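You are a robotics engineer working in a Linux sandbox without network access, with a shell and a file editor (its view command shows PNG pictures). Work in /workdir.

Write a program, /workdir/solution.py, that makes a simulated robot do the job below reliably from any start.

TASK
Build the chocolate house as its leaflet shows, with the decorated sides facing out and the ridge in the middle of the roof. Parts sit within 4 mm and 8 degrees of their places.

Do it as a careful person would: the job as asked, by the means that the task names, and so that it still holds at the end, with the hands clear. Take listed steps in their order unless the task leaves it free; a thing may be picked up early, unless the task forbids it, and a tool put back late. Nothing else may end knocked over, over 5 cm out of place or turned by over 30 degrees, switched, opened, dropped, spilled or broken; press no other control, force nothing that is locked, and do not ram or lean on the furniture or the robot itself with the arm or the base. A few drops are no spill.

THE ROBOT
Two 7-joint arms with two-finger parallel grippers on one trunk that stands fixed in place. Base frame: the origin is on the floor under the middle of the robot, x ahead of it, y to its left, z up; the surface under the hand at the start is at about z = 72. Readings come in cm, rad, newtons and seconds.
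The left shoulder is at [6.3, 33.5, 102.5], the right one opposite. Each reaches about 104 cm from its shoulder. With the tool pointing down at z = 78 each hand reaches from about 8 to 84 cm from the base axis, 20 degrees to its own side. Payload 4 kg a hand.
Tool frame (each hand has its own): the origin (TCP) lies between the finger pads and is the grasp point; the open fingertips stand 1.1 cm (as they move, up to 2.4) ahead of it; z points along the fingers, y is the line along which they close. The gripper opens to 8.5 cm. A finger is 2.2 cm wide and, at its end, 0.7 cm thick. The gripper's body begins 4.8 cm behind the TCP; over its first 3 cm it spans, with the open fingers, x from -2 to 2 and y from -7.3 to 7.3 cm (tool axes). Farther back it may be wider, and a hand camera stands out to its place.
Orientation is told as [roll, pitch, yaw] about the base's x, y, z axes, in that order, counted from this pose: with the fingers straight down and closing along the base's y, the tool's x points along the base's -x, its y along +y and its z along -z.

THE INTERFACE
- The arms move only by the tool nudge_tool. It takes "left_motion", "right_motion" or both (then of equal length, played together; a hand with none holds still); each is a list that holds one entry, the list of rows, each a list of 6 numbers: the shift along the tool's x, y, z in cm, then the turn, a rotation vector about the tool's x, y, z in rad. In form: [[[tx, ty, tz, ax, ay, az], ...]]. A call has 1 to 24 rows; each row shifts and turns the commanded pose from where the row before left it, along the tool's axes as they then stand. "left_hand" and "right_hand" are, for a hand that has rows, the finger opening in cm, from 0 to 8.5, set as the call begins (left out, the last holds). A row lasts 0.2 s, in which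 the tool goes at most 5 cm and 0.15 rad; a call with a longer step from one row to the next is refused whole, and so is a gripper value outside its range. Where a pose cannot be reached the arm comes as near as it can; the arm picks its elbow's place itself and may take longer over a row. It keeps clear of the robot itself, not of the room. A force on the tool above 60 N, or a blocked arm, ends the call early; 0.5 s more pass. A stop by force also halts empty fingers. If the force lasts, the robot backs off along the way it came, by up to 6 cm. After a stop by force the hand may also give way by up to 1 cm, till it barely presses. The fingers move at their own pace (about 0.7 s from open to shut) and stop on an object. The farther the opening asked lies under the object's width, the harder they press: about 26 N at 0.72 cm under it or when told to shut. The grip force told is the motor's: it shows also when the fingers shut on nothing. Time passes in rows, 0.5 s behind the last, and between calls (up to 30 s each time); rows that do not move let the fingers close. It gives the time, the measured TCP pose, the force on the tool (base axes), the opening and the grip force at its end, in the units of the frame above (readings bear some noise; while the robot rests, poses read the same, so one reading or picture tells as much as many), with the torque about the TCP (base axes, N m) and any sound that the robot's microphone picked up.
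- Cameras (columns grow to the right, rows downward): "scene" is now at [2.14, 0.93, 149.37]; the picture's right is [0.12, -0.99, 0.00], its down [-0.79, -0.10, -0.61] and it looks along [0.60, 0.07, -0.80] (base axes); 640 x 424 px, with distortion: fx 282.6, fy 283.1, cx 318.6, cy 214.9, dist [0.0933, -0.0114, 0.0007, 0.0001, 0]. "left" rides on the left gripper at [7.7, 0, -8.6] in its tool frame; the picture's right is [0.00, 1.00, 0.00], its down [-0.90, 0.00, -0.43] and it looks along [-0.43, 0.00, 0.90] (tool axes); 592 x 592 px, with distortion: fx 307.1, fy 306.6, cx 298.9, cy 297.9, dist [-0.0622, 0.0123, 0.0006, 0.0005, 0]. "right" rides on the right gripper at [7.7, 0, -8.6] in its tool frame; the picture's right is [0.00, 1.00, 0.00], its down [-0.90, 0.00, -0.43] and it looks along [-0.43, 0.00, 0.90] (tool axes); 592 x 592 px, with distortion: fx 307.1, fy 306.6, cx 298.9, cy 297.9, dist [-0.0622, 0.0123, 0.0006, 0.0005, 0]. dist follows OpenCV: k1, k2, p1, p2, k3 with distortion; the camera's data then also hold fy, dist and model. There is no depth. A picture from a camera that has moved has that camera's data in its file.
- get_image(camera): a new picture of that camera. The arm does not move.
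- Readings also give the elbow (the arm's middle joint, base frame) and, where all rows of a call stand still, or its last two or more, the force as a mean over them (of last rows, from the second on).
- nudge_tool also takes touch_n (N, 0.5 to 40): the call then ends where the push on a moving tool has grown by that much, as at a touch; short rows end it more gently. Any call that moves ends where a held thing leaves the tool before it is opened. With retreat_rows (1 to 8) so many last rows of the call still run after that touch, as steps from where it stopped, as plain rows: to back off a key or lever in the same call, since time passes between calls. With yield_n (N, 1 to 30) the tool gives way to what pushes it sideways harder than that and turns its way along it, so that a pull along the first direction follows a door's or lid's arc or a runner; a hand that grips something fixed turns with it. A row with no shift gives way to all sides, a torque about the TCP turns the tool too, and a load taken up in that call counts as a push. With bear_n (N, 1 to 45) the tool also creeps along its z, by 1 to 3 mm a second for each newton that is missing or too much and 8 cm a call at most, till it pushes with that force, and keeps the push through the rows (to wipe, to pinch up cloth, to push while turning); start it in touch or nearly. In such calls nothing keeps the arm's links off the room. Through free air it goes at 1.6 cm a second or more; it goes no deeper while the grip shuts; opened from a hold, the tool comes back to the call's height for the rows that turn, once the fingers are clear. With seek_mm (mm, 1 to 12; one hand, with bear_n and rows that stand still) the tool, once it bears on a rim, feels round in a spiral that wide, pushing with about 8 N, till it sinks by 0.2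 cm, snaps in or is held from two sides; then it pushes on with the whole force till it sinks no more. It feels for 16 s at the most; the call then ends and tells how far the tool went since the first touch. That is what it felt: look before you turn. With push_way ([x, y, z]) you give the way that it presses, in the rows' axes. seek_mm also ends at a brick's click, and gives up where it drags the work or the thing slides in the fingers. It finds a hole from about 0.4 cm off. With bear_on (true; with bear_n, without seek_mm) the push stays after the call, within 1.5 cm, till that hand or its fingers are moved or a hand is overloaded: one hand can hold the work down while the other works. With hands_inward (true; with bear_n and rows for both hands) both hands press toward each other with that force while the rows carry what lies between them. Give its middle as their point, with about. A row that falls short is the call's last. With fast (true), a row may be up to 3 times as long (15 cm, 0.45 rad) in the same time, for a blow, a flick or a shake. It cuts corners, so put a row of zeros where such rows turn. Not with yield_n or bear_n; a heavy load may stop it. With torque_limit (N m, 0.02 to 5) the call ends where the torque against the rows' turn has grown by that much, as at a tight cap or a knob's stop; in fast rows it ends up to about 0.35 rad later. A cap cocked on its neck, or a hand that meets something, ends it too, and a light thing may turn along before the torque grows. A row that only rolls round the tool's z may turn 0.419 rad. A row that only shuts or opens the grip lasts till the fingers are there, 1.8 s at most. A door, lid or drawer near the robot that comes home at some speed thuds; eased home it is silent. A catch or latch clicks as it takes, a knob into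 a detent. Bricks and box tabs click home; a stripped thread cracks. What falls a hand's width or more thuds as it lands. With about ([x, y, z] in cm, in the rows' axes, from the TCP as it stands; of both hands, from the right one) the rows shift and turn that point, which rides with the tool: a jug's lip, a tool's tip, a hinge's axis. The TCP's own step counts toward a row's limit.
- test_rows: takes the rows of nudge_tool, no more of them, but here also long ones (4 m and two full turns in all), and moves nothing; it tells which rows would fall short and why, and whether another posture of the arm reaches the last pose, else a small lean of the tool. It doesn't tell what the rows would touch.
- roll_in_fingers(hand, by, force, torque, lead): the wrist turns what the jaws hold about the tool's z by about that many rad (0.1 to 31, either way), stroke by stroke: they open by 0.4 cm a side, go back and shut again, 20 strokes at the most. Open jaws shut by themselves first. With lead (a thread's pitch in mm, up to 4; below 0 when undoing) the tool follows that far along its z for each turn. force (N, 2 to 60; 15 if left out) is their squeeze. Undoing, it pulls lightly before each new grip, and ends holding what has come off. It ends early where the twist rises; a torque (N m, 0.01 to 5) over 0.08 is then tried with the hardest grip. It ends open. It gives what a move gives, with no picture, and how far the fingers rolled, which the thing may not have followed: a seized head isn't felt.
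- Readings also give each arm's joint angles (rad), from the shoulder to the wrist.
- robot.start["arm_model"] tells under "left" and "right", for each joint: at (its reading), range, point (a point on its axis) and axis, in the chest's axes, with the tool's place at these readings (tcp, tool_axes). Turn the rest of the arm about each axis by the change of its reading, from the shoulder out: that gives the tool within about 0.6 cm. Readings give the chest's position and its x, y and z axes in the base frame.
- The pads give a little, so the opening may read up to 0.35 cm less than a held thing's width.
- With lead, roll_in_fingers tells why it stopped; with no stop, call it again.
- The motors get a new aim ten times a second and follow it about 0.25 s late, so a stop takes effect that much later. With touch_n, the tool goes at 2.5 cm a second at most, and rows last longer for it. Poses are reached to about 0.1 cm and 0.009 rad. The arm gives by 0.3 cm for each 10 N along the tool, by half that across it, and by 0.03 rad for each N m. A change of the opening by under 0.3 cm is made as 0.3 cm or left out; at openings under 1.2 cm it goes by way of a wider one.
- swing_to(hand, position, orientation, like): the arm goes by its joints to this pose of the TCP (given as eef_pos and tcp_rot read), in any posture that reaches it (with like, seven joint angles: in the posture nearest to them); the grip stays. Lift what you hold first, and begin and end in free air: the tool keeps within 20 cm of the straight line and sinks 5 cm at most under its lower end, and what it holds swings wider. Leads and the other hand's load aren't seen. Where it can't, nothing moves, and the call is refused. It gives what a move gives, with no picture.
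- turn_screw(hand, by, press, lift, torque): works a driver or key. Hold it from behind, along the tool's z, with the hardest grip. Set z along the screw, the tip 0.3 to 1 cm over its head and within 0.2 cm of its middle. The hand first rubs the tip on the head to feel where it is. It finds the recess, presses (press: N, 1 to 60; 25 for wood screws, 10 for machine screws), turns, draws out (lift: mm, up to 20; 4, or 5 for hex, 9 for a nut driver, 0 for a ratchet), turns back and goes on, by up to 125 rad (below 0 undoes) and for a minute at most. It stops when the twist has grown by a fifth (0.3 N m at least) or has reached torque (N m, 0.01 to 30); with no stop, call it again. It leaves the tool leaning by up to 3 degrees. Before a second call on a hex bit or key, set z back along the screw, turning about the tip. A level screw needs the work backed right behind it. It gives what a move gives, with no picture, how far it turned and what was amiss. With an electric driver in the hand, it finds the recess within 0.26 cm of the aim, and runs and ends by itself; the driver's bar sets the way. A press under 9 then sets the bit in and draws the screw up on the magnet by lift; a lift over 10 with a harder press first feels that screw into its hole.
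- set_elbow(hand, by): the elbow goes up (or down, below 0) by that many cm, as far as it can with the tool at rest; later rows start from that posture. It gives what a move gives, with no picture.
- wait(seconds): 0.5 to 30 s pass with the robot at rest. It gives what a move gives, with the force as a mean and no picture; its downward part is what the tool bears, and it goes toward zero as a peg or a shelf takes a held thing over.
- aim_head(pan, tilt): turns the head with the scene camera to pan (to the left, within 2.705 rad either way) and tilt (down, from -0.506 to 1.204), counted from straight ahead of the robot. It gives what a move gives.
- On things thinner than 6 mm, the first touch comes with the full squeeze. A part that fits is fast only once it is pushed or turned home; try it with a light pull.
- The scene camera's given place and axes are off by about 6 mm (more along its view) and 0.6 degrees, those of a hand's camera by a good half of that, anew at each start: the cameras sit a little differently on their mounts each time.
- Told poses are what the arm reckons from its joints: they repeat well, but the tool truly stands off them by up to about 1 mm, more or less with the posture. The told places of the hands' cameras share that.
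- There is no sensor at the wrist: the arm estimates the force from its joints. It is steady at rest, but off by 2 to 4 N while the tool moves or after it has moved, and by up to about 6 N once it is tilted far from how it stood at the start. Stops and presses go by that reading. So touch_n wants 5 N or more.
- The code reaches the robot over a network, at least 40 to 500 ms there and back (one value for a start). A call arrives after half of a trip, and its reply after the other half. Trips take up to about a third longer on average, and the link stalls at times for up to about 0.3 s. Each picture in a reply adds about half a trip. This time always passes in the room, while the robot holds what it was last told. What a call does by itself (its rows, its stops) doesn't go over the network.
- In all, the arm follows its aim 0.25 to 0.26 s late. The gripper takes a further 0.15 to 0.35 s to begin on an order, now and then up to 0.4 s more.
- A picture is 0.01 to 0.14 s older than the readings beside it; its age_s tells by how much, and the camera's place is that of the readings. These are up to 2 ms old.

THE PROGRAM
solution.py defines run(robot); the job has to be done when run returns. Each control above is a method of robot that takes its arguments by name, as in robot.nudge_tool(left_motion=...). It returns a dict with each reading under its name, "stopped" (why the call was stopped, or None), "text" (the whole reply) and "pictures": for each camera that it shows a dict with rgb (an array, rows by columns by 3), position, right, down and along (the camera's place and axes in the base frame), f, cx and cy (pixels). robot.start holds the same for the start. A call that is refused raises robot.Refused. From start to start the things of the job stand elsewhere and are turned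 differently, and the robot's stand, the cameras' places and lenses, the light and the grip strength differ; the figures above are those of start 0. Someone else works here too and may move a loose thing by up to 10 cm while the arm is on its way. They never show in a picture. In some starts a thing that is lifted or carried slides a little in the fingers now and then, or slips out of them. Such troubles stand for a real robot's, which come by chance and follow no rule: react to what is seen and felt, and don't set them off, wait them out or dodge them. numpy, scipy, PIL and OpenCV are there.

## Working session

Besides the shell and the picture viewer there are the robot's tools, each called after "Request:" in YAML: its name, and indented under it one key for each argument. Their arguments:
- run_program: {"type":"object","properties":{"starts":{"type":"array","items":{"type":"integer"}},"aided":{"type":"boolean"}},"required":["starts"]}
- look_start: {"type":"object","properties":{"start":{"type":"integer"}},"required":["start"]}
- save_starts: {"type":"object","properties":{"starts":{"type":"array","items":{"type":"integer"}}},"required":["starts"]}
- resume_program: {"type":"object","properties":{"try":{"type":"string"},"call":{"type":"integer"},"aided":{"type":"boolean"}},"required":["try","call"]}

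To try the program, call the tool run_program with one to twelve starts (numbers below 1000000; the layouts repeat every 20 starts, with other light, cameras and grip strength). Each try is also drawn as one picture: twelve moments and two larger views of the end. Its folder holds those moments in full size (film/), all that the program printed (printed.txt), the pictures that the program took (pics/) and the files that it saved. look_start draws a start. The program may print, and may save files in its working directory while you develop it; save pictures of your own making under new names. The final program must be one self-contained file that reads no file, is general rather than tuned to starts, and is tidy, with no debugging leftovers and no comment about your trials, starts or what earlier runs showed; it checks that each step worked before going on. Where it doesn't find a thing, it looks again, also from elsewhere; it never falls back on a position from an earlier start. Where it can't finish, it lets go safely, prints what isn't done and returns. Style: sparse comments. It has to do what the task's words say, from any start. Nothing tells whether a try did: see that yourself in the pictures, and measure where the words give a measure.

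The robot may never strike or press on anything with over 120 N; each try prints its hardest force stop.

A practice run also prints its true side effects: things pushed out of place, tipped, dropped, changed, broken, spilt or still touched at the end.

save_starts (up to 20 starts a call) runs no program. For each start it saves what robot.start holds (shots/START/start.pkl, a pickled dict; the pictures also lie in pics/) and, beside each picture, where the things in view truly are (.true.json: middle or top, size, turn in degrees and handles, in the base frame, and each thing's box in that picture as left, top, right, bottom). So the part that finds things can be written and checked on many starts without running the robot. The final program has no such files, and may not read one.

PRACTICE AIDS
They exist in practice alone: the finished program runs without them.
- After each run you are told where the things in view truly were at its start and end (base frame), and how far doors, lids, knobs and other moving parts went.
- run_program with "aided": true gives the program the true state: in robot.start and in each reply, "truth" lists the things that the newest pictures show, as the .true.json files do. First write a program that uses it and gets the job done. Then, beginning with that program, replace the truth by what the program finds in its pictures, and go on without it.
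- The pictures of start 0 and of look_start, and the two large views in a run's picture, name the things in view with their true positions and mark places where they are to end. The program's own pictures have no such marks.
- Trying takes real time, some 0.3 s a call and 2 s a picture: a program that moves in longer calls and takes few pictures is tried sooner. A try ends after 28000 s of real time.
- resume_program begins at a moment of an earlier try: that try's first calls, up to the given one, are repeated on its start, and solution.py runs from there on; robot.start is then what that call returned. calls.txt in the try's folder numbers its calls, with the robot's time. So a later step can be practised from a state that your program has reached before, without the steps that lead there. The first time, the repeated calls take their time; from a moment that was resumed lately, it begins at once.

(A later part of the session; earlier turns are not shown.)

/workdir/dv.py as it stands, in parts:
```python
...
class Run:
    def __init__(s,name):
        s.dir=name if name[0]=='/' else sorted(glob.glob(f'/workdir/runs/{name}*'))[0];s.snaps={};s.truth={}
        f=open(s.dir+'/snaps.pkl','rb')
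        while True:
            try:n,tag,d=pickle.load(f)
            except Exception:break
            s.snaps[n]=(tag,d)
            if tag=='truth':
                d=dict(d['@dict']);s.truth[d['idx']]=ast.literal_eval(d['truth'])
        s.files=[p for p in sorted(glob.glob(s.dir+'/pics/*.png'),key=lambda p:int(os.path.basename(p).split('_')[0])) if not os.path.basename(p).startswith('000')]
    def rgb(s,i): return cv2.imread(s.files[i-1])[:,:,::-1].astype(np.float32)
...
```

Request:
run_program:
  starts: [64,65,66,67,68,69,70,71,72,73]
  aided: false

```text
start 64: the program ran to its end; ended at 820 s after 368 calls; force stops 0; side effects: none; picture: runs/018_start64/film.png
truly, at the start (base frame, cm): chocolate house base middle [61.6, 3.1, 72.8], turned 4.0 degrees; chocolate gable middle [77.3, -16.7, 78.0], turned -90.0 degrees; chocolate gable middle [70.3, -16.7, 78.0], turned -90.0 degrees; chocolate wall middle [63.3, -16.6, 75.6], turned -90.0 degrees; chocolate wall middle [56.3, -16.6, 75.6], turned -90.0 degrees; chocolate door middle [51.8, 19.7, 75.3], turned -92.0 degrees; chocolate tree middle [44.7, 19.5, 76.4], turned -92.0 degrees; chocolate tree middle [41.3, 27.3, 76.4], turned -92.0 degrees; chocolate fence middle [52.1, 27.7, 74.7], turned -92.0 degrees; chocolate fence middle [46.9, 27.9, 74.7], turned -92.0 degrees; chocolate roof slab middle [64.6, 24.2, 76.2], turned -92.0 degrees; chocolate roof slab middle [58.1, 24.4, 76.2], turned -92.0 degrees; chocolate ridge middle [42.5, 8.5, 74.2], turned -36.0 degrees; roof holder middle [53.4, 24.5, 72.8], turned -92.0 degrees; wall holder middle [66.8, -16.7, 72.8], turned -90.0 degrees; chocolate house leaflet middle [86.4, 25.7, 85.3], turned -85.0 degrees
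truly, at the end (base frame, cm): chocolate house base middle [61.6, 3.1, 72.8], turned 4.0 degrees; chocolate gable middle [61.1, 9.8, 78.0], turned -176.0 degrees; chocolate gable middle [61.8, 0.3, 78.0], turned 4.0 degrees; chocolate wall middle [57.3, 4.8, 75.6], turned -86.0 degrees; chocolate tree middle [69.9, 1.1, 76.4], turned -176.0 degrees; chocolate tree middle [53.6, 0.0, 76.4], turned 94.0 degrees; chocolate fence middle [67.3, -3.4, 74.7], turned 4.0 degrees; chocolate fence middle [56.9, -4.2, 74.7], turned -176.0 degrees; chocolate roof slab middle [58.9, 4.9, 80.7], turned -86.0 degrees; chocolate roof slab middle [64.1, 5.1, 80.7], turned 94.0 degrees; chocolate ridge middle [61.5, 5.1, 84.9], turned 4.0 degrees; wide stock bag middle [52.0, 61.0, 76.0], turned 86.0 degrees; roof holder middle [53.4, 24.5, 72.8], turned -92.0 degrees
DEV built 12 calls 368 pics 136 sim 820s real 1520s cpu 222s

start 65: the program ran to its end; ended at 841 s after 350 calls; force stops 0; side effects: none; picture: runs/018_start65/film.png
truly, at the start (base frame, cm): chocolate house base middle [58.9, 0.9, 72.8], turned -87.0 degrees; chocolate gable middle [66.2, -20.6, 78.0], turned -83.0 degrees; chocolate gable middle [59.2, -21.4, 78.0], turned -83.0 degrees; chocolate wall middle [52.3, -22.3, 75.6], turned -83.0 degrees; chocolate wall middle [45.3, -23.1, 75.6], turned -83.0 degrees; chocolate door middle [56.3, 23.1, 75.3], turned -70.0 degrees; chocolate tree middle [49.8, 20.3, 76.4], turned -70.0 degrees; chocolate tree middle [43.7, 26.3, 76.4], turned -70.0 degrees; chocolate fence middle [53.6, 30.7, 74.7], turned -70.0 degrees; chocolate fence middle [48.7, 28.9, 74.7], turned -70.0 degrees; chocolate roof slab middle [66.6, 32.0,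 76.2], turned -70.0 degrees; chocolate roof slab middle [60.5, 29.8, 76.2], turned -70.0 degrees; chocolate ridge middle [43.7, 5.5, 74.2], turned 15.0 degrees; wall holder middle [55.8, -21.8, 72.8], turned -83.0 degrees; roof holder middle [56.0, 28.1, 72.8], turned -70.0 degrees; wide stock bag middle [52.0, 61.0, 76.0], turned 86.0 degrees
truly, at the end (base frame, cm): chocolate house base middle [58.9, 1.0, 72.8], turned -87.0 degrees; chocolate gable middle [65.6, 1.4, 78.0], turned 94.0 degrees; chocolate gable middle [56.2, 0.8, 78.0], turned -87.0 degrees; chocolate wall middle [61.2, -3.1, 75.6], turned 3.0 degrees; chocolate door middle [55.1, 0.8, 75.3], turned -86.0 degrees; chocolate tree middle [56.8, -7.4, 76.4], turned -176.0 degrees; chocolate tree middle [55.8, 9.0, 76.4], turned 3.0 degrees; chocolate fence middle [51.7, 5.7, 74.7], turned -86.0 degrees; chocolate fence middle [52.3, -4.6, 74.7], turned -86.0 degrees; chocolate roof slab middle [61.1, -1.5, 80.7], turned 3.0 degrees; chocolate roof slab middle [60.7, 3.7, 80.7], turned -177.0 degrees; chocolate ridge middle [60.8, 1.1, 84.8], turned -87.0 degrees; wide stock bag middle [52.0, 61.0, 76.0], turned 86.0 degrees; roof holder middle [56.0, 28.2, 72.8], turned -70.0 degrees
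DEV built 12 calls 350 pics 134 sim 841s real 1494s cpu 186s

start 66: the program ran to its end; ended at 865 s after 384 calls; force stops 0; side effects: none; picture: runs/018_start66/film.png
truly, at the start (base frame, cm): chocolate house base middle [57.4, 2.6, 72.8], turned -100.0 degrees; chocolate gable middle [65.9, -22.3, 78.0], turned -90.0 degrees; chocolate gable middle [58.9, -22.3, 78.0], turned -90.0 degrees; chocolate wall middle [51.9, -22.2, 75.6], turned -90.0 degrees; chocolate wall middle [44.9, -22.2, 75.6], turned -90.0 degrees; chocolate door middle [48.0, 21.3, 75.3], turned -89.0 degrees; chocolate tree middle [40.9, 20.8, 76.4], turned -89.0 degrees; chocolate tree middle [37.1, 28.4, 76.4], turned -89.0 degrees; chocolate fence middle [47.8, 29.3, 74.7], turned -89.0 degrees; chocolate fence middle [42.6, 29.2, 74.7], turned -89.0 degrees; chocolate roof slab middle [60.6, 26.4, 76.2], turned -89.0 degrees; chocolate roof slab middle [54.1, 26.2, 76.2], turned -89.0 degrees; chocolate ridge middle [39.8, -1.2, 74.2], turned 176.0 degrees; wall holder middle [55.4, -22.3, 72.8], turned -90.0 degrees; roof holder middle [49.3, 26.1, 72.8], turned -89.0 degrees; chocolate house leaflet middle [81.1, 26.8, 85.3], turned -93.0 degrees
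truly, at the end (base frame, cm): chocolate house base middle [57.4, 2.6, 72.8], turned -100.0 degrees; chocolate gable middle [64.0, 1.3, 78.0], turned 80.0 degrees; chocolate gable middle [54.7, 3.0, 78.0], turned -100.0 degrees; chocolate wall middle [58.6, -1.9, 75.6], turned -11.0 degrees; chocolate door middle [53.6, 3.3, 75.3], turned -100.0 degrees; chocolate tree middle [53.4, -5.1, 76.4], turned 170.0 degrees; chocolate tree middle [56.3, 11.1, 76.4], turned -10.0 degrees; chocolate fence middle [49.6, -1.3, 74.7], turned 80.0 degrees; chocolate fence middle [51.5, 8.9, 74.7], turned 80.0 degrees; chocolate roof slab middle [59.0, -0.4, 80.7], turned -10.0 degrees; chocolate roof slab middle [59.7, 4.7, 80.7], turned 170.0 degrees; chocolate ridge middle [59.4, 2.2, 84.8], turned 80.0 degrees; wide stock bag middle [47.0, 61.0, 76.0], turned 86.0 degrees; roof holder middle [49.3, 26.1, 72.8], turned -89.0 degrees; green tea sachet middle [45.6, 76.9, 72.3], turned 111.0 degrees; wall holder middle [55.4, -22.3, 72.8], turned -90.0 degrees
[223] take: the ridge is not where it was
DEV built 12 calls 384 pics 142 sim 865s real 1615s cpu 227s

start 67: the program ran to its end; ended at 801 s after 367 calls; force stops 0; side effects: none; picture: runs/018_start67/film.png
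truly, at the start (base frame, cm): chocolate house base middle [50.7, -5.8, 72.8], turned -93.0 degrees; chocolate gable middle [60.2, -37.5, 78.0], turned -109.0 degrees; chocolate gable middle [53.5, -35.3, 78.0], turned -109.0 degrees; chocolate wall middle [46.9, -33.1, 75.6], turned -109.0 degrees; chocolate wall middle [40.2, -30.9, 75.6], turned -109.0 degrees; chocolate door middle [46.1, 13.1, 75.3], turned -84.0 degrees; chocolate tree middle [39.1, 12.0, 76.4], turned -84.0 degrees; chocolate tree middle [34.7, 19.3, 76.4], turned -84.0 degrees; chocolate fence middle [45.3, 21.1, 74.7], turned -84.0 degrees; chocolate fence middle [40.2, 20.6, 74.7], turned -84.0 degrees; chocolate roof slab middle [58.2, 19.2, 76.2], turned -84.0 degrees; chocolate roof slab middle [51.8, 18.5, 76.2], turned -84.0 degrees; chocolate ridge middle [33.4, -14.0, 74.2], turned -16.0 degrees; roof holder middle [47.0, 18.1, 72.8], turned -84.0 degrees; wall holder middle [50.2, -34.2, 72.8], turned -109.0 degrees; chocolate house leaflet middle [78.5, 16.8, 85.3], turned -96.0 degrees
truly, at the end (base frame, cm): chocolate house base middle [50.7, -5.8, 72.8], turned -93.0 degrees; chocolate gable middle [48.0, -5.6, 78.0], turned -93.0 degrees; chocolate wall middle [52.4, -10.1, 75.6], turned -4.0 degrees; chocolate door middle [46.8, -5.6, 75.3], turned -93.0 degrees; chocolate tree middle [47.6, -13.8, 76.4], turned 177.0 degrees; chocolate tree middle [48.6, 2.6, 76.4], turned -4.0 degrees; chocolate fence middle [44.1, -0.2, 74.7], turned 86.0 degrees; chocolate fence middle [43.5, -10.6, 74.7], turned -93.0 degrees; chocolate roof slab middle [52.6, -8.5, 80.7], turned -3.0 degrees; chocolate roof slab middle [52.8, -3.3, 80.7], turned 177.0 degrees; chocolate ridge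 middle [52.6, -5.9, 84.8], turned 87.0 degrees; wide stock bag middle [42.0, 51.0, 76.0], turned 86.0 degrees; wall holder middle [50.2, -34.2, 72.8], turned -109.0 degrees; green tea sachet middle [40.6, 66.9, 72.3], turned 111.0 degrees; tub lid middle [37.1, 75.5, 77.4], turned 127.0 degrees; food tub middle [37.1, 75.5, 74.6], turned 127.0 degrees
[176] slid roof slab [-0.03 -0.03  0.39] [ 0.  -0.7 -0. ]
DEV built 12 calls 367 pics 136 sim 801s real 1464s cpu 198s

start 68: the program ran to its end; ended at 909 s after 389 calls; force stops 0; side effects: none; picture: runs/018_start68/film.png
truly, at the start (base frame, cm): chocolate house base middle [58.2, -4.4, 72.8], turned -90.0 degrees; chocolate gable middle [68.3, -30.6, 78.0], turned -99.0 degrees; chocolate gable middle [61.4, -29.5, 78.0], turned -99.0 degrees; chocolate wall middle [54.5, -28.5, 75.6], turned -99.0 degrees; chocolate wall middle [47.5, -27.5, 75.6], turned -99.0 degrees; chocolate door middle [52.7, 20.4, 75.3], turned -84.0 degrees; chocolate tree middle [45.7, 19.3, 76.4], turned -84.0 degrees; chocolate tree middle [41.2, 26.6, 76.4], turned -84.0 degrees; chocolate fence middle [51.9, 28.4, 74.7], turned -84.0 degrees; chocolate fence middle [46.7, 27.8, 74.7], turned -84.0 degrees; chocolate roof slab middle [64.8, 26.5, 76.2], turned -84.0 degrees; chocolate roof slab middle [58.3, 25.8, 76.2], turned -84.0 degrees; chocolate ridge middle [40.9, 8.3, 74.2], turned -168.0 degrees; roof holder middle [53.6, 25.3, 72.8], turned -84.0 degrees; wall holder middle [57.9, -29.0, 72.8], turned -99.0 degrees; wide stock bag middle [52.0, 56.0, 76.0], turned 86.0 degrees
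truly, at the end (base frame, cm): chocolate house base middle [58.2, -4.1, 72.8], turned -90.0 degrees; chocolate gable middle [55.5, -4.1, 78.0], turned -90.0 degrees; chocolate door middle [54.4, -4.1, 75.3], turned -89.0 degrees; chocolate tree middle [55.7, -12.3, 76.4], turned -180.0 degrees; chocolate tree middle [55.6, 4.1, 76.4], turned 0.0 degrees; chocolate fence middle [51.3, 1.1, 74.7], turned -90.0 degrees; chocolate fence middle [51.4, -9.3, 74.7], turned 90.0 degrees; chocolate roof slab middle [60.4, -6.7, 80.7], turned 0.0 degrees; chocolate roof slab middle [60.3, -1.5, 80.7], turned -180.0 degrees; chocolate ridge middle [60.2, -4.1, 84.8], turned -90.0 degrees; wide stock bag middle [52.0, 56.0, 76.0], turned 86.0 degrees; wall holder middle [57.9, -29.0, 72.8], turned -98.0 degrees; roof holder middle [53.6, 25.3, 72.8], turned -84.0 degrees; green tea sachet middle [50.6, 71.9, 72.3], turned 111.0 degrees; tub lid middle [47.1, 80.5, 77.4], turned 127.0 degrees
[100] slid gable [0.09 0.13 1.65] [ 0.  -0.1  0. ]
[162] slid door [ 0.25  0.01 -0.23] [ 0.  -5.4  0. ]
[233] slid roof slab [ 0.1  -0.02  1.41] [-0.1 -0.5  0. ]
DEV built 12 calls 389 pics 148 sim 908s real 1617s cpu 225s

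start 69: the program ran to its end; ended at 901 s after 385 calls; force stops 0; side effects: none; picture: runs/018_start69/film.png
truly, at the start (base frame, cm): chocolate house base middle [46.1, 6.9, 72.8], turned 86.0 degrees; chocolate gable middle [52.3, -14.2, 78.0], turned -62.0 degrees; chocolate gable middle [46.1, -17.5, 78.0], turned -62.0 degrees; chocolate wall middle [39.9, -20.8, 75.6], turned -62.0 degrees; chocolate wall middle [33.7, -24.1, 75.6], turned -62.0 degrees; chocolate door middle [40.6, 27.6, 75.3], turned -85.0 degrees; chocolate tree middle [33.6, 26.5, 76.4], turned -85.0 degrees; chocolate tree middle [29.2, 33.9, 76.4], turned -85.0 degrees; chocolate fence middle [39.9, 35.6, 74.7], turned -85.0 degrees; chocolate fence middle [34.7, 35.1, 74.7], turned -85.0 degrees; chocolate roof slab middle [52.8, 33.6, 76.2], turned -85.0 degrees; chocolate roof slab middle [46.3, 32.9, 76.2], turned -85.0 degrees; chocolate ridge middle [27.8, 6.4, 74.2], turned -31.0 degrees; chocolate house leaflet middle [71.8, 30.0, 85.3], turned -83.0 degrees; wall holder middle [43.0, -19.2, 72.8], turned -62.0 degrees; roof holder middle [41.6, 32.5, 72.8], turned -85.0 degrees
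truly, at the end (base frame, cm): chocolate house base middle [46.1, 6.9, 72.8], turned 86.0 degrees; chocolate gable middle [39.3, 7.3, 78.0], turned -94.0 degrees; chocolate gable middle [48.8, 6.7, 78.0], turned 86.0 degrees; chocolate wall middle [43.8, 2.9, 75.6], turned -4.0 degrees; chocolate door middle [49.9, 6.7, 75.3], turned 86.0 degrees; chocolate tree middle [48.1, -1.4, 76.4], turned 176.0 degrees; chocolate tree middle [49.2, 14.9, 76.4], turned -4.0 degrees; chocolate fence middle [52.6, 1.2, 74.7], turned -94.0 degrees; chocolate fence middle [53.3, 11.7, 74.7], turned -94.0 degrees; chocolate roof slab middle [43.9, 4.4, 80.7], turned -4.0 degrees; chocolate roof slab middle [44.2, 9.6, 80.7], turned 176.0 degrees; chocolate ridge middle [44.1, 7.0, 84.8], turned 86.0 degrees; wide stock bag middle [37.0, 66.0, 76.0], turned 86.0 degrees; roof holder middle [41.6, 32.5, 72.8], turned -85.0 degrees; wall holder middle [43.1, -19.1, 72.8], turned -62.0 degrees
[70] slid wall [-0.45 -0.01  3.47] [ 0.  -0.3  0. ]
[72] put: the wall slipped out of the fingers
[233] slid roof slab [0.04 0.04 0.75] [-0.  -0.2 -0. ]
DEV built 12 calls 385 pics 144 sim 900s real 1609s cpu 238s

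start 70: the program ran to its end; ended at 741 s after 357 calls; force stops 0; side effects: none; picture: runs/018_start70/film.png
truly, at the start (base frame, cm): chocolate house base middle [58.9, 9.3, 72.8], turned -105.0 degrees; chocolate gable middle [63.9, -14.9, 78.0], turned -96.0 degrees; chocolate gable middle [57.0, -14.2, 78.0], turned -96.0 degrees; chocolate wall middle [50.0, -13.5, 75.6], turned -96.0 degrees; chocolate wall middle [43.0, -12.7, 75.6], turned -96.0 degrees; chocolate door middle [54.7, 27.6, 75.3], turned -89.0 degrees; chocolate tree middle [47.6, 27.0, 76.4], turned -89.0 degrees; chocolate tree middle [43.7, 34.6, 76.4], turned -89.0 degrees; chocolate fence middle [54.5, 35.6, 74.7], turned -89.0 degrees; chocolate fence middle [49.3, 35.4, 74.7], turned -89.0 degrees; chocolate roof slab middle [67.2, 32.6, 76.2], turned -89.0 degrees; chocolate roof slab middle [60.7, 32.5, 76.2], turned -89.0 degrees; chocolate ridge middle [41.6, 14.5, 74.2], turned -16.0 degrees; roof holder middle [56.0, 32.4, 72.8], turned -89.0 degrees; wall holder middle [53.5, -13.8, 72.8], turned -96.0 degrees; wide stock bag middle [52.0, 66.0, 76.0], turned 86.0 degrees
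truly, at the end (base frame, cm): chocolate house base middle [58.9, 9.3, 72.8], turned -105.0 degrees; chocolate gable middle [56.3, 9.9, 78.0], turned -105.0 degrees; chocolate gable middle [65.4, 7.5, 78.0], turned 75.0 degrees; chocolate wall middle [59.8, 4.7, 75.6], turned -15.0 degrees; chocolate door middle [55.2, 10.3, 75.3], turned -105.0 degrees; chocolate tree middle [54.3, 2.0, 76.4], turned -105.0 degrees; chocolate tree middle [58.5, 17.8, 76.4], turned -15.0 degrees; chocolate fence middle [53.5, 16.0, 74.7], turned -105.0 degrees; chocolate fence middle [50.9, 5.9, 74.7], turned -105.0 degrees; chocolate roof slab middle [60.3, 6.2, 80.7], turned -15.0 degrees; chocolate roof slab middle [61.6, 11.2, 80.7], turned 165.0 degrees; chocolate ridge middle [60.8, 8.7, 84.8], turned -105.0 degrees; wide stock bag middle [52.0, 66.0, 76.0], turned 86.0 degrees; roof holder middle [56.0, 32.4, 72.8], turned -89.0 degrees
DEV built 12 calls 357 pics 134 sim 741s real 1371s cpu 193s

start 71: the program ran to its end; ended at 1226 s after 447 calls; force stops 0; side effects: none; picture: runs/018_start71/film.png
truly, at the start (base frame, cm): chocolate house base middle [46.9, 7.8, 72.8], turned -102.0 degrees; chocolate gable middle [51.8, -18.2, 78.0], turned -87.0 degrees; chocolate gable middle [44.8, -18.6, 78.0], turned -87.0 degrees; chocolate wall middle [37.8, -18.9, 75.6], turned -87.0 degrees; chocolate wall middle [30.8, -19.2, 75.6], turned -87.0 degrees; chocolate door middle [41.8, 28.6, 75.3], turned -85.0 degrees; chocolate tree middle [34.8, 27.6, 76.4], turned -85.0 degrees; chocolate tree middle [30.5, 35.0, 76.4], turned -85.0 degrees; chocolate fence middle [41.2, 36.6, 74.7], turned -85.0 degrees; chocolate fence middle [36.0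, 36.1, 74.7], turned -85.0 degrees; chocolate roof slab middle [54.0, 34.4, 76.2], turned -85.0 degrees; chocolate roof slab middle [47.6, 33.9, 76.2], turned -85.0 degrees; chocolate ridge middle [27.0, 13.8, 74.2], turned -172.0 degrees; wall holder middle [41.3, -18.7, 72.8], turned -87.0 degrees; roof holder middle [42.8, 33.5, 72.8], turned -85.0 degrees; chocolate house leaflet middle [72.7, 31.2, 85.3], turned -81.0 degrees
truly, at the end (base frame, cm): chocolate house base middle [46.9, 7.8, 72.8], turned -103.0 degrees; chocolate gable middle [44.3, 8.3, 78.0], turned -103.0 degrees; chocolate gable middle [53.5, 6.3, 78.0], turned 78.0 degrees; chocolate wall middle [47.9, 3.2, 75.6], turned -12.0 degrees; chocolate door middle [43.2, 8.6, 75.3], turned -103.0 degrees; chocolate tree middle [46.1, 16.3, 76.4], turned -13.0 degrees; chocolate tree middle [42.5, 0.3, 76.4], turned 167.0 degrees; chocolate fence middle [39.1, 4.2, 74.7], turned 78.0 degrees; chocolate fence middle [41.3, 14.3, 74.7], turned 77.0 degrees; chocolate roof slab middle [49.5, 9.8, 80.7], turned 167.0 degrees; chocolate roof slab middle [48.4, 4.8, 80.7], turned -13.0 degrees; chocolate ridge middle [48.9, 7.3, 84.8], turned 77.0 degrees; wide stock bag middle [37.0, 66.0, 76.0], turned 86.0 degrees; roof holder middle [42.8, 33.5, 72.8], turned -85.0 degrees; wall holder middle [41.3, -18.7, 72.8], turned -87.0 degrees
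[157] slid door [0.5  0.   3.14] [ 0.   0.3 -0. ]
[159] put: the door slipped out of the fingers
[271] slid roof slab [0.08 0.04 1.08] [0.  0.2 0.1]
[290] take: the ridge is not where it was
[399] slid fence [-0.01 -0.02  0.41] [-0.   0.8  0. ]
DEV built 12 calls 447 pics 159 sim 1225s real 1977s cpu 285s

start 72: the program ran to its end; ended at 928 s after 395 calls; force stops 0; side effects: none; picture: runs/018_start72/film.png
truly, at the start (base frame, cm): chocolate house base middle [60.2, 3.8, 72.8], turned -103.0 degrees; chocolate gable middle [65.1, -18.4, 78.0], turned -77.0 degrees; chocolate gable middle [58.2, -20.0, 78.0], turned -77.0 degrees; chocolate wall middle [51.4, -21.6, 75.6], turned -77.0 degrees; chocolate wall middle [44.6, -23.2, 75.6], turned -77.0 degrees; chocolate door middle [53.1, 23.6, 75.3], turned -83.0 degrees; chocolate tree middle [46.1, 22.2, 76.4], turned -83.0 degrees; chocolate tree middle [41.4, 29.4, 76.4], turned -83.0 degrees; chocolate fence middle [52.1, 31.5, 74.7], turned -83.0 degrees; chocolate fence middle [46.9, 30.8, 74.7], turned -83.0 degrees; chocolate roof slab middle [65.0, 29.9, 76.2], turned -83.0 degrees; chocolate roof slab middle [58.6, 29.1, 76.2], turned -83.0 degrees; chocolate ridge middle [43.7, 4.3, 74.2], turned 7.0 degrees; wall holder middle [54.8, -20.8, 72.8], turned -77.0 degrees; roof holder middle [53.9, 28.5, 72.8], turned -83.0 degrees; chocolate house leaflet middle [87.1, 26.1, 85.3], turned -88.0 degrees
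truly, at the end (base frame, cm): chocolate house base middle [60.2, 3.8, 72.8], turned -103.0 degrees; chocolate gable middle [66.8, 2.4, 78.0], turned 77.0 degrees; chocolate gable middle [57.6, 4.4, 78.0], turned -103.0 degrees; chocolate wall middle [61.2, -0.7, 75.6], turned -13.0 degrees; chocolate door middle [56.5, 4.6, 75.3], turned -102.0 degrees; chocolate tree middle [55.9, -3.6, 76.4], turned 77.0 degrees; chocolate tree middle [59.5, 12.4, 76.4], turned -13.0 degrees; chocolate fence middle [52.4, 0.2, 74.7], turned -102.0 degrees; chocolate fence middle [54.7, 10.4, 74.7], turned -103.0 degrees; chocolate roof slab middle [61.7, 0.8, 80.7], turned -13.0 degrees; chocolate roof slab middle [62.8, 5.9, 80.7], turned 167.0 degrees; chocolate ridge middle [62.2, 3.4, 84.8], turned -103.0 degrees; wide stock bag middle [52.0, 61.0, 76.0], turned 86.0 degrees; roof holder middle [53.8, 28.5, 72.8], turned -83.0 degrees
[74] travel: the wall slipped out of the fingers
DEV built 12 calls 395 pics 146 sim 928s real 1650s cpu 234s

start 73: the program ran to its end; ended at 820 s after 372 calls; force stops 0; side effects: none; picture: runs/018_start73/film.png
truly, at the start (base frame, cm): chocolate house base middle [51.5, -3.0, 72.8], turned -89.0 degrees; chocolate gable middle [67.3, -34.9, 78.0], turned -107.0 degrees; chocolate gable middle [60.6, -32.9, 78.0], turned -107.0 degrees; chocolate wall middle [53.9, -30.9, 75.6], turned -107.0 degrees; chocolate wall middle [47.2, -28.9, 75.6], turned -107.0 degrees; chocolate door middle [49.2, 15.7, 75.3], turned -76.0 degrees; chocolate tree middle [42.4, 13.6, 76.4], turned -76.0 degrees; chocolate tree middle [36.9, 20.1, 76.4], turned -76.0 degrees; chocolate fence middle [47.2, 23.5, 74.7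], turned -76.0 degrees; chocolate fence middle [42.2, 22.2, 74.7], turned -76.0 degrees; chocolate roof slab middle [60.3, 23.5, 76.2], turned -76.0 degrees; chocolate roof slab middle [54.0, 21.9, 76.2], turned -76.0 degrees; chocolate ridge middle [38.0, -0.4, 74.2], turned 176.0 degrees; chocolate house leaflet middle [77.1, 19.9, 85.3], turned -89.0 degrees; roof holder middle [49.4, 20.7, 72.8], turned -76.0 degrees; wall holder middle [57.3, -31.9, 72.8], turned -107.0 degrees
truly, at the end (base frame, cm): chocolate house base middle [51.5, -3.1, 72.8], turned -89.0 degrees; chocolate gable middle [48.8, -3.1, 78.0], turned -89.0 degrees; chocolate wall middle [53.6, -7.3, 75.6], turned 1.0 degrees; chocolate door middle [47.7, -3.1, 75.3], turned -89.0 degrees; chocolate tree middle [49.0, -11.3, 76.4], turned -90.0 degrees; chocolate tree middle [48.8, 5.1, 76.4], turned 1.0 degrees; chocolate fence middle [44.5, 2.0, 74.7], turned 91.0 degrees; chocolate fence middle [44.7, -8.3, 74.7], turned -89.0 degrees; chocolate roof slab middle [53.6, -5.6, 80.7], turned 1.0 degrees; chocolate roof slab middle [53.5, -0.4, 80.7], turned -179.0 degrees; chocolate ridge middle [53.4, -3.0, 84.8], turned 91.0 degrees; wide stock bag middle [47.0, 51.0, 76.0], turned 86.0 degrees; green tea sachet middle [45.5, 66.9, 72.3], turned 111.0 degrees; tub lid middle [42.0, 75.5, 77.4], turned 127.0 degrees; wall holder middle [57.3, -31.9, 72.8], turned -107.0 degrees; food tub middle [42.0, 75.5, 74.6], turned 127.0 degrees
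DEV built 12 calls 372 pics 136 sim 820s real 1504s cpu 196s
```

```bash
cd /workdir; ls runs/018_start71 runs/018_start71/film; cat ev.py | head -40; df -h /workdir | tail -1
```

```text
runs/018_start71:
calls.txt
film
film.png
log.txt
pics
printed.txt
snaps.pkl
solution.py

runs/018_start71/film:
00_0s.png
01_39s.png
02_80s.png
03_133s.png
04_191s.png
05_303s.png
06_419s.png
07_628s.png
08_737s.png
09_870s.png
10_1019s.png
11_1226s.png
# true offsets of the built parts in the base's frame, from the last truth seen for each (aided runs)
from dv import *
import sys
for name in sys.argv[1:]:
    r=Run(name);idx=sorted(r.truth);out=[]
    B=[t for i in idx for t in r.truth[i] if t['name'].endswith('base')][-1];B=spot(*B['centre'][:2],B['yaw'],73.6)
    for n,T in PLACES:
        c=apply(B@T,SHAPES[n].centre)
        hit=[t for i in idx[-30:] for t in r.truth[i] if t['name'].endswith(n) and norm(t['centre']-c)<1.5]
        if not hit: out.append(n[:2]+' -');continue
        d=(hit[-1]['centre']-c)@B[:3,:3];out.append('%s %s t%.0f'%(n[:2],' '.join('%.2f'%x for x in d).replace('0.','.'),hit[-1]['tilt']))
    print(name,' | '.join(out))
/dev/vda        252G  8.0G   74G  10% /
```

View /workdir/runs/018_start71/film.png

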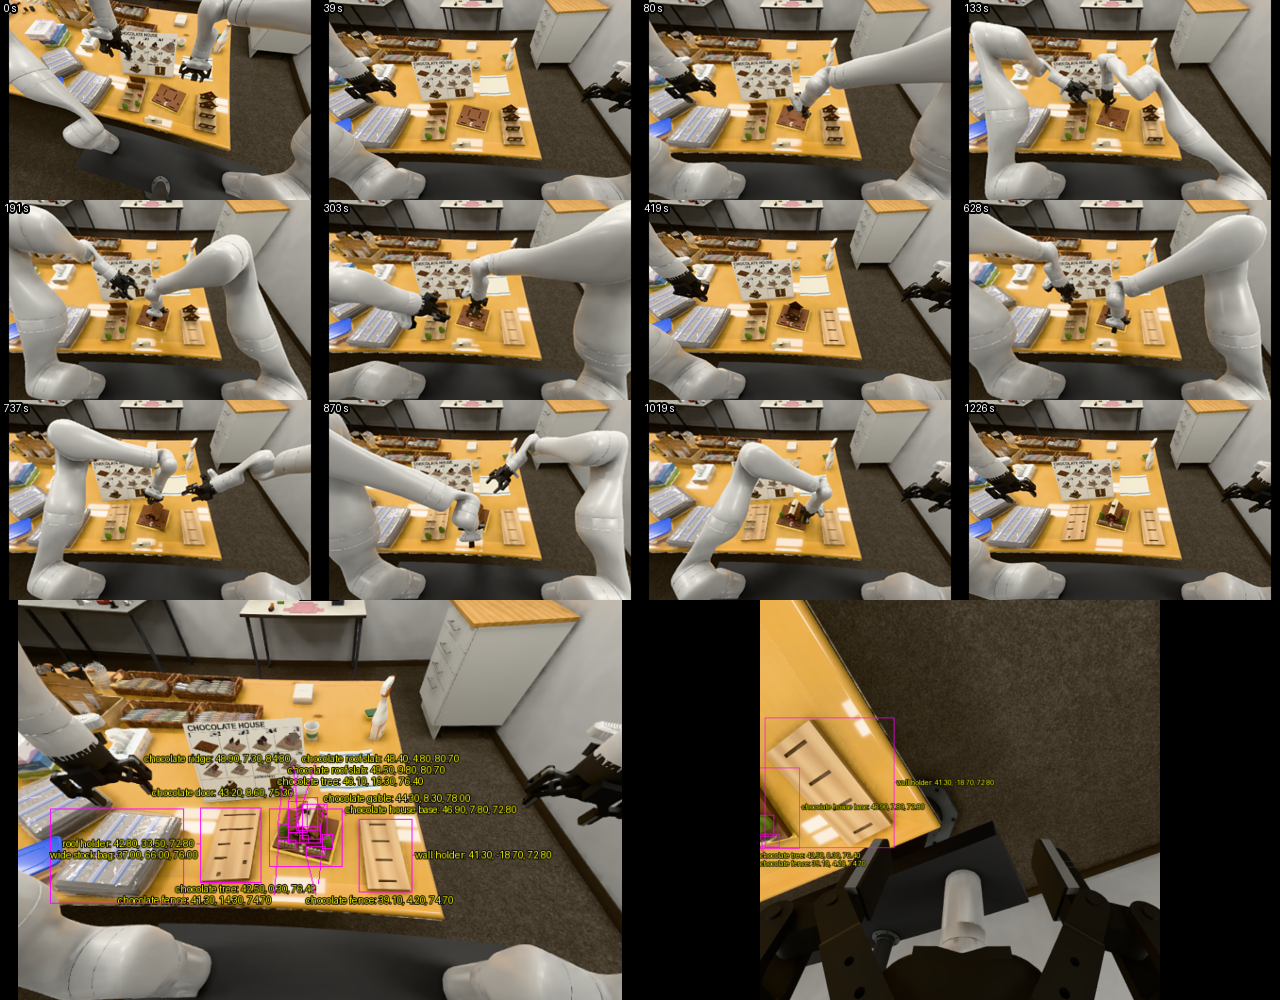

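```bash
cd /workdir && cat > g26.py <<'E'
# last two hand pictures of each run, cropped round the base
import sys,glob,os,json,cv2,numpy as np
ims=[]
for d in sorted(glob.glob('runs/'+sys.argv[1]+'*'))[int(sys.argv[2]):int(sys.argv[3])]:
    fs=sorted(glob.glob(d+'/pics/*.png'),key=lambda p:int(os.path.basename(p).split('_')[0]))
    for f in fs[-2:]:
        im=cv2.imread(f);h,w=im.shape[:2]
        c=im[60:400,126:466] if h==w else im[:340,150:490]
        c=((c/255.)**.6*255).astype(np.uint8).copy();cv2.putText(c,d[-3:]+' '+os.path.basename(f),(3,14),0,.45,(255,0,0),1);ims.append(c)
ims+=[ims[0]*0]*(-len(ims)%4)
cv2.imwrite('v/a.png',np.vstack([np.hstack(ims[i:i+4]) for i in range(0,len(ims),4)]))
E
python3 g26.py 018 0 10; cat runs/018_start71/printed.txt
```

```text
[157] slid door [0.5  0.   3.14] [ 0.   0.3 -0. ]
[159] put: the door slipped out of the fingers
[271] slid roof slab [0.08 0.04 1.08] [0.  0.2 0.1]
[290] take: the ridge is not where it was
[399] slid fence [-0.01 -0.02  0.41] [-0.   0.8  0. ]
DEV built 12 calls 447 pics 159 sim 1225s real 1977s cpu 285s
```

View /workdir/v/a.png

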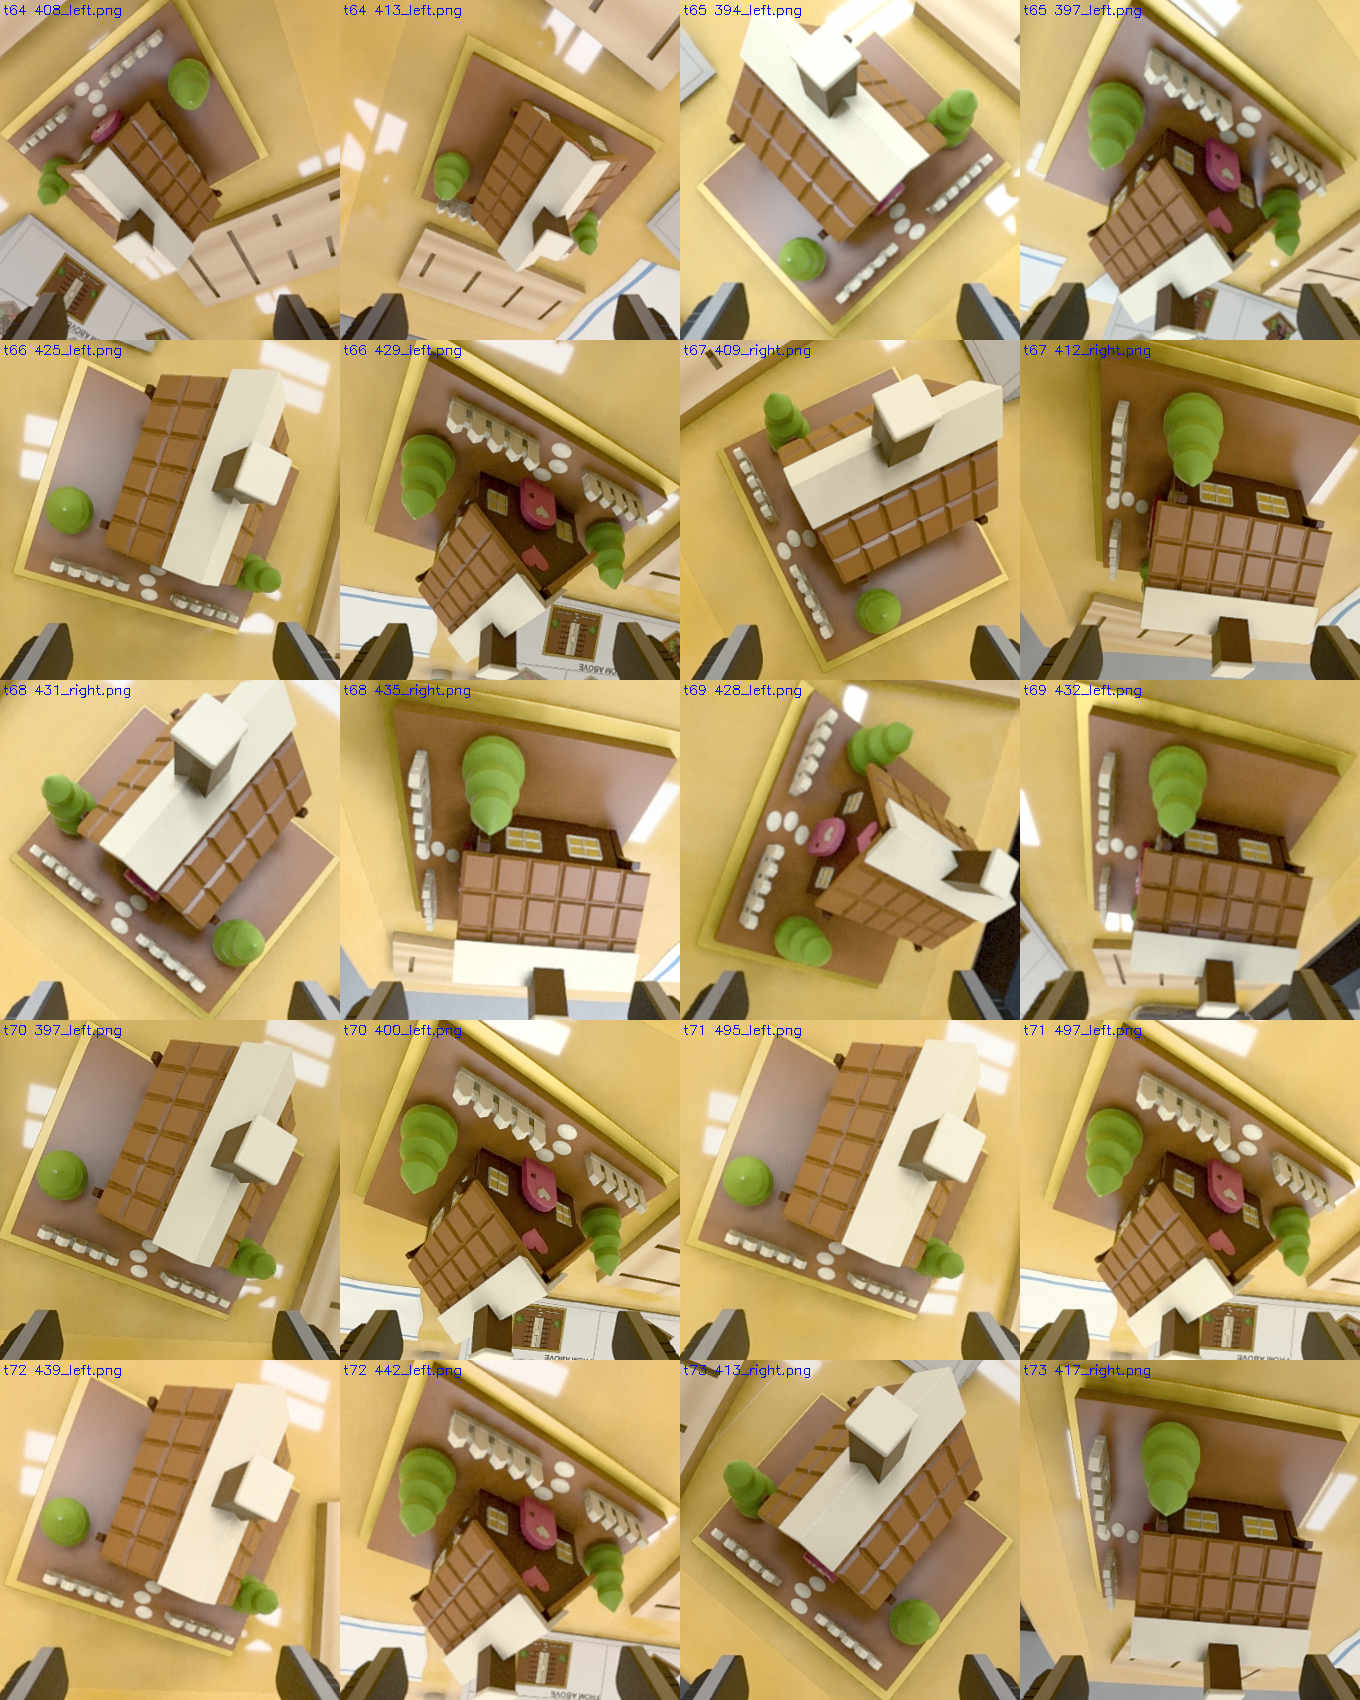

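```bash
cd /workdir && for s in 69 72 71; do grep -E "TROUBLE|FOUND|TAKE|PUT|SEATED|DONE|LOCATE|SLID" runs/018_start$s/log.txt | cut -c1-170 | sed -n '11,40p'; echo; done
```

```text
[17 43s] LOCATE#35 5.1s base 0.49 [45.54  6.99 72.83] [-1.    0.06 -0.  ] 
[25 65s] LOCATE#53 3.9s base 0.68 [46.43  6.81 72.83] [-1.    0.07  0.  ] 
[33 84s] TAKE#73 wall right cost 0.8 lean 0  at [ 39.59 -20.6   73.6 ] grip [-0.65  0.    4.43] [ 0.26  0.   -0.97] [0. 1. 0.] q [ 0.57  0.61 -0.04  2.15  0.62  0.5   0.8
[41 105s] PUT#82 wall base [4.2 2.  0. ] q [ 0.72  1.06 -0.07  1.01 -0.14  1.25 -0.77] FACE 0.89
[57 131s] SEATED#118
[57 131s] DONE wall 
[57 131s] TAKE#121 wall right cost 1.0 lean 0  at [ 33.81 -24.06  73.42] grip [0.65 0.   4.43] [-0.26  0.   -0.97] [0. 1. 0.] q [-0.12  0.59 -0.2   2.27 -0.33  0.42  2.31
[66 153s] PUT#130 wall base [-4.2  2.   0. ] q [ 0.58  0.94 -0.13  1.31 -0.08  1.09  2.45] FACE 0.79
[70 158s]  HOLD#136 SLID [-0.45 -0.01  3.47] [ 0.  -0.3  0. ] 
[72 165s] TROUBLE in put the wall slipped out of the fingers
[79 182s] LOCATE#154 10.3s wall 0.86 [43.04 11.14 77.51] [-0.06  0.94  0.32] 
[81 195s] LOCATE#165 2.0s wall 0.73 [43.19  2.44 75.05] [0.05 0.98 0.21] 
[83 202s] LOCATE#172 3.9s wall 0.95 [43.22  2.35 76.47] [ 0.07  1.   -0.  ] 
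[86 212s] LOCATE#181 11.0s wall 0.92 [43.23  2.33 76.47] [ 0.07  1.   -0.  ] 
[86 212s] FOUND wall [43.23  2.33 76.37] [ 0.07  1.   -0.  ] [0. 0. 1.] 
[86 212s] TAKE#193 wall left cost 0.9 lean 0  at [43.22  2.35 74.32] grip [0.   0.   4.41] [ 0.  0. -1.] [0. 1. 0.] q [ 0.6   0.74 -0.14  1.71  0.14  0.7   2.41] -> [ 0.6
[95 240s] PUT#202 wall base [-4.2  2.   0. ] q [ 0.6   0.75 -0.13  1.73  0.17  0.67  2.38] FACE 0.79
[109 256s] SEATED#238
[109 256s] DONE wall 
[109 256s] TAKE#241 gable right cost 0.6 lean 0  at [ 46.18 -17.43  73.49] grip [-0.62  0.    8.43] [ 0.14  0.   -0.99] [-0. -1. -0.] q [ 0.49  0.59  0.02  1.9   0.21  0.
[118 280s] PUT#250 gable base [ 0.  -2.7  0. ] q [ 0.63  0.8  -0.1   1.44 -0.03  0.8   0.83] FACE 0.29
[136 312s] SEATED#292
[136 312s] DONE gable 
[136 312s] TAKE#321 gable right cost 0.7 lean 0  at [ 52.32 -14.11  73.45] grip [0.62 0.   8.43] [-0.14  0.   -0.99] [0. 1. 0.] q [ 0.23  0.73 -0.1   1.6  -0.1   0.84  1.
[145 336s] PUT#330 gable base [0.  6.7 0. ] q [ 0.74  0.69 -0.12  1.68 -0.02  0.66  0.69] FACE 0.53
[161 363s] SEATED#388
[161 363s] DONE gable 
[161 363s] TAKE#391 door left cost 2.7 lean 0  at [40.54 27.66 73.6 ] grip [ 0.   -0.96  3.93] [ 0.    0.14 -0.99] [-1. -0. -0.] q [ 0.13  0.57 -0.07  2.31  0.56  0.14  2
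[175 408s] PUT#400 door base [ 0.   -3.85  0.  ] q [ 0.48  0.88 -0.04  1.46 -0.03  0.92 -0.42] FACE 0.47
[191 440s] SEATED#442

[18 46s] LOCATE#26 5.1s base 0.80 [60.2   4.1  72.83] [ 0.98 -0.22  0.  ] 
[27 71s] LOCATE#45 4.3s base 0.89 [59.98  3.72 72.83] [ 0.97 -0.22  0.  ] 
[35 89s] TAKE#65 wall right cost 0.4 lean 0  at [ 44.44 -23.15  73.6 ] grip [0.   0.   4.41] [ 0.  0. -1.] [0. 1. 0.] q [ 0.19  0.63 -0.08  2.02  0.1   0.5   1.46] -> [ 0
[43 109s] PUT#74 wall base [4.2 2.  0. ] q [ 0.49  1.04 -0.07  1.03  0.07  1.07  2.36] FACE 0.89
[58 129s] SEATED#104
[58 129s] DONE wall 
[58 129s] TAKE#107 wall right cost 0.7 lean 0  at [ 51.54 -21.62  73.53] grip [0.65 0.   4.43] [-0.26  0.   -0.97] [-0. -1. -0.] q [ 0.04  0.76 -0.03  1.74 -0.37  0.72 -1
[69 159s] PUT#116 wall base [-4.2  2.   0. ] q [ 0.7   1.07 -0.04  0.99  0.3   0.95  2.05] FACE 0.89
[74 176s] TROUBLE in travel the wall slipped out of the fingers
[81 193s] LOCATE#118 11.6s wall 0.81 [61.02  9.46 75.81] [0.04 0.93 0.38] 
[83 208s] LOCATE#130 5.5s wall 0.78 [60.87  9.57 76.6 ] [0.21 0.97 0.12] 
[85 215s] LOCATE#142 6.1s wall 0.93 [60.53  9.36 76.47] [-0.21 -0.98 -0.01] 
[88 230s] LOCATE#154 7.0s wall 0.97 [60.48  9.34 76.49] [-0.21 -0.98 -0.  ] 
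[88 230s] FOUND wall [60.48  9.34 76.55] [-0.21 -0.98 -0.  ] [ 0. -0.  1.] 
[88 230s] TAKE#164 wall left cost 0.7 lean 0  at [60.48  9.33 74.5 ] grip [0.   0.   4.41] [ 0.  0. -1.] [0. 1. 0.] q [ 0.39  0.93 -0.03  1.25  0.03  0.97 -0.21] -> [ 0.4
[97 260s] PUT#173 wall base [-4.2  2.   0. ] q [ 0.41  1.01 -0.02  1.09  0.02  1.04 -0.21] FACE 0.79
[112 278s] SEATED#203
[112 278s] DONE wall 
[112 278s] TAKE#206 gable right cost 0.5 lean 0  at [ 58.15 -19.88  73.66] grip [0.   0.   9.11] [ 0.  0. -1.] [0. 1. 0.] q [ 0.21  0.76 -0.06  1.48  0.05  0.9   1.52] ->
[122 308s] PUT#215 gable base [ 0.  -2.7  0. ] q [ 0.6   0.98 -0.05  0.99  0.04  1.17  0.7 ] FACE 0.70
[138 333s] SEATED#257
[138 333s] DONE gable 
[138 333s] TAKE#264 gable right cost 0.6 lean 0  at [ 65.13 -18.42  73.54] grip [-0.62  0.    8.43] [ 0.14  0.   -0.99] [-0. -1. -0.] q [ 0.33  0.93  0.03  1.15  0.12  1.
[148 356s] PUT#273 gable base [0.  6.7 0. ] q [ 0.45  1.08 -0.06  0.81 -0.07  1.17  0.9 ] FACE 0.69
[173 397s] SEATED#371
[173 397s] DONE gable 
[173 397s] TAKE#374 door left cost 3.4 lean 0  at [52.91 23.58 73.6 ] grip [ 0.   -1.73  3.69] [ 0.    0.5  -0.87] [-1. -0. -0.] q [ 0.12  0.74 -0.31  2.24  2.19  0.53  0
[184 433s] PUT#383 door base [ 0.   -3.85  0.  ] q [ 0.76  0.79  0.21  1.93 -0.98 -0.07 -2.57] FACE 0.90
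[201 466s] SEATED#413
[201 466s] DONE door 

[19 53s] LOCATE#30 4.7s base 0.93 [46.95  7.79 72.83] [ 0.97 -0.23 -0.  ] 
[28 80s] LOCATE#49 4.1s base 0.90 [46.9   7.55 72.83] [ 0.98 -0.22 -0.  ] 
[36 101s] TAKE#68 wall right cost 0.8 lean 0  at [ 37.65 -18.94  73.6 ] grip [-0.65  0.    4.43] [ 0.26  0.   -0.97] [0. 1. 0.] q [ 0.59  0.64 -0.05  2.06  0.43  0.64  0.
[44 124s] PUT#77 wall base [-4.2  2.   0. ] q [ 0.66  1.15 -0.06  0.82 -0.16  1.34 -0.86] FACE 0.89
[60 150s] SEATED#113
[60 150s] DONE wall 
[60 150s] TAKE#120 wall right cost 1.1 lean 0  at [ 30.84 -19.3   73.56] grip [-0.65  0.    4.43] [ 0.26  0.   -0.97] [0. 1. 0.] q [ 0.68  0.58 -0.07  2.24  0.47  0.54  0
[69 176s] PUT#129 wall base [4.2 2.  0. ] q [ 0.81  0.8  -0.07  1.63  0.49  0.64  1.69] FACE 0.79
[85 205s] SEATED#165
[85 205s] DONE wall 
[85 205s] TAKE#168 gable right cost 0.5 lean 0  at [ 44.8  -18.62  73.59] grip [0.   0.   9.11] [ 0.  0. -1.] [-0. -1. -0.] q [ 0.36  0.55  0.01  1.93 -0.01  0.66 -1.86] 
[98 245s] PUT#177 gable base [0.  6.7 0. ] q [ 0.66  0.92 -0.06  1.12  0.05  1.1   0.63] FACE 0.69
[113 273s] SEATED#235
[113 273s] DONE gable 
[113 273s] TAKE#238 gable right cost 0.6 lean 0  at [ 51.75 -18.19  73.51] grip [0.62 0.   8.43] [-0.14  0.   -0.99] [0. 1. 0.] q [ 0.15  0.66 -0.09  1.73 -0.12  0.73  1.
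[123 299s] PUT#247 gable base [ 0.  -2.7  0. ] q [ 0.71  0.75 -0.1   1.55 -0.01  0.73  0.58] FACE 0.58
[139 329s] SEATED#283
[139 329s] DONE gable 
[139 329s] TAKE#286 door left cost 3.7 lean 0  at [41.5  28.39 73.6 ] grip [ 0.   -0.96  3.93] [ 0.    0.14 -0.99] [-1. -0. -0.] q [ 0.09  0.58 -0.09  2.29  0.53  0.16  2
[150 372s] PUT#295 door base [ 0.   -3.85  0.  ] q [ 0.99  0.72  0.54  2.02 -0.73  0.45 -2.86] FACE 0.89
[157 393s]  HOLD#301 SLID [0.5  0.   3.14] [ 0.   0.3 -0. ] 
[159 402s] TROUBLE in put the door slipped out of the fingers
[166 419s] LOCATE#331 16.1s door 0.75 [39.72 11.   75.35] [ 0.73 -0.1   0.68] 
[169 437s] LOCATE#343 4.0s door 0.80 [39.54 10.7  75.84] [ 0.97 -0.23 -0.01] 
[173 453s] LOCATE#355 6.6s door 0.83 [39.67 10.81 76.15] [ 0.98 -0.22 -0.01] 
[175 463s] LOCATE#367 11.4s door 0.77 [39.67 10.84 76.19] [ 0.97 -0.24 -0.02] 
[175 463s] FOUND door [39.67 10.84 76.25] [ 0.97 -0.24 -0.02] [ 0.01 -0.02  1.  ] 
[175 463s] TAKE#380 door left cost 7.6 lean 0  at [39.67 10.87 74.52] grip [0.   0.   3.24] [ 0.  0. -1.] [1. 0. 0.] q [ 0.55  0.65 -0.05  1.98  0.07  0.54 -0.41] -> [ 0.
[185 519s] PUT#389 door wall holder [ 0.  10.5  0. ] q [ 0.82  1.2  -0.06  0.71  0.07  1.24  2.23] FACE 0.75
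[200 543s] SEATED#419
```

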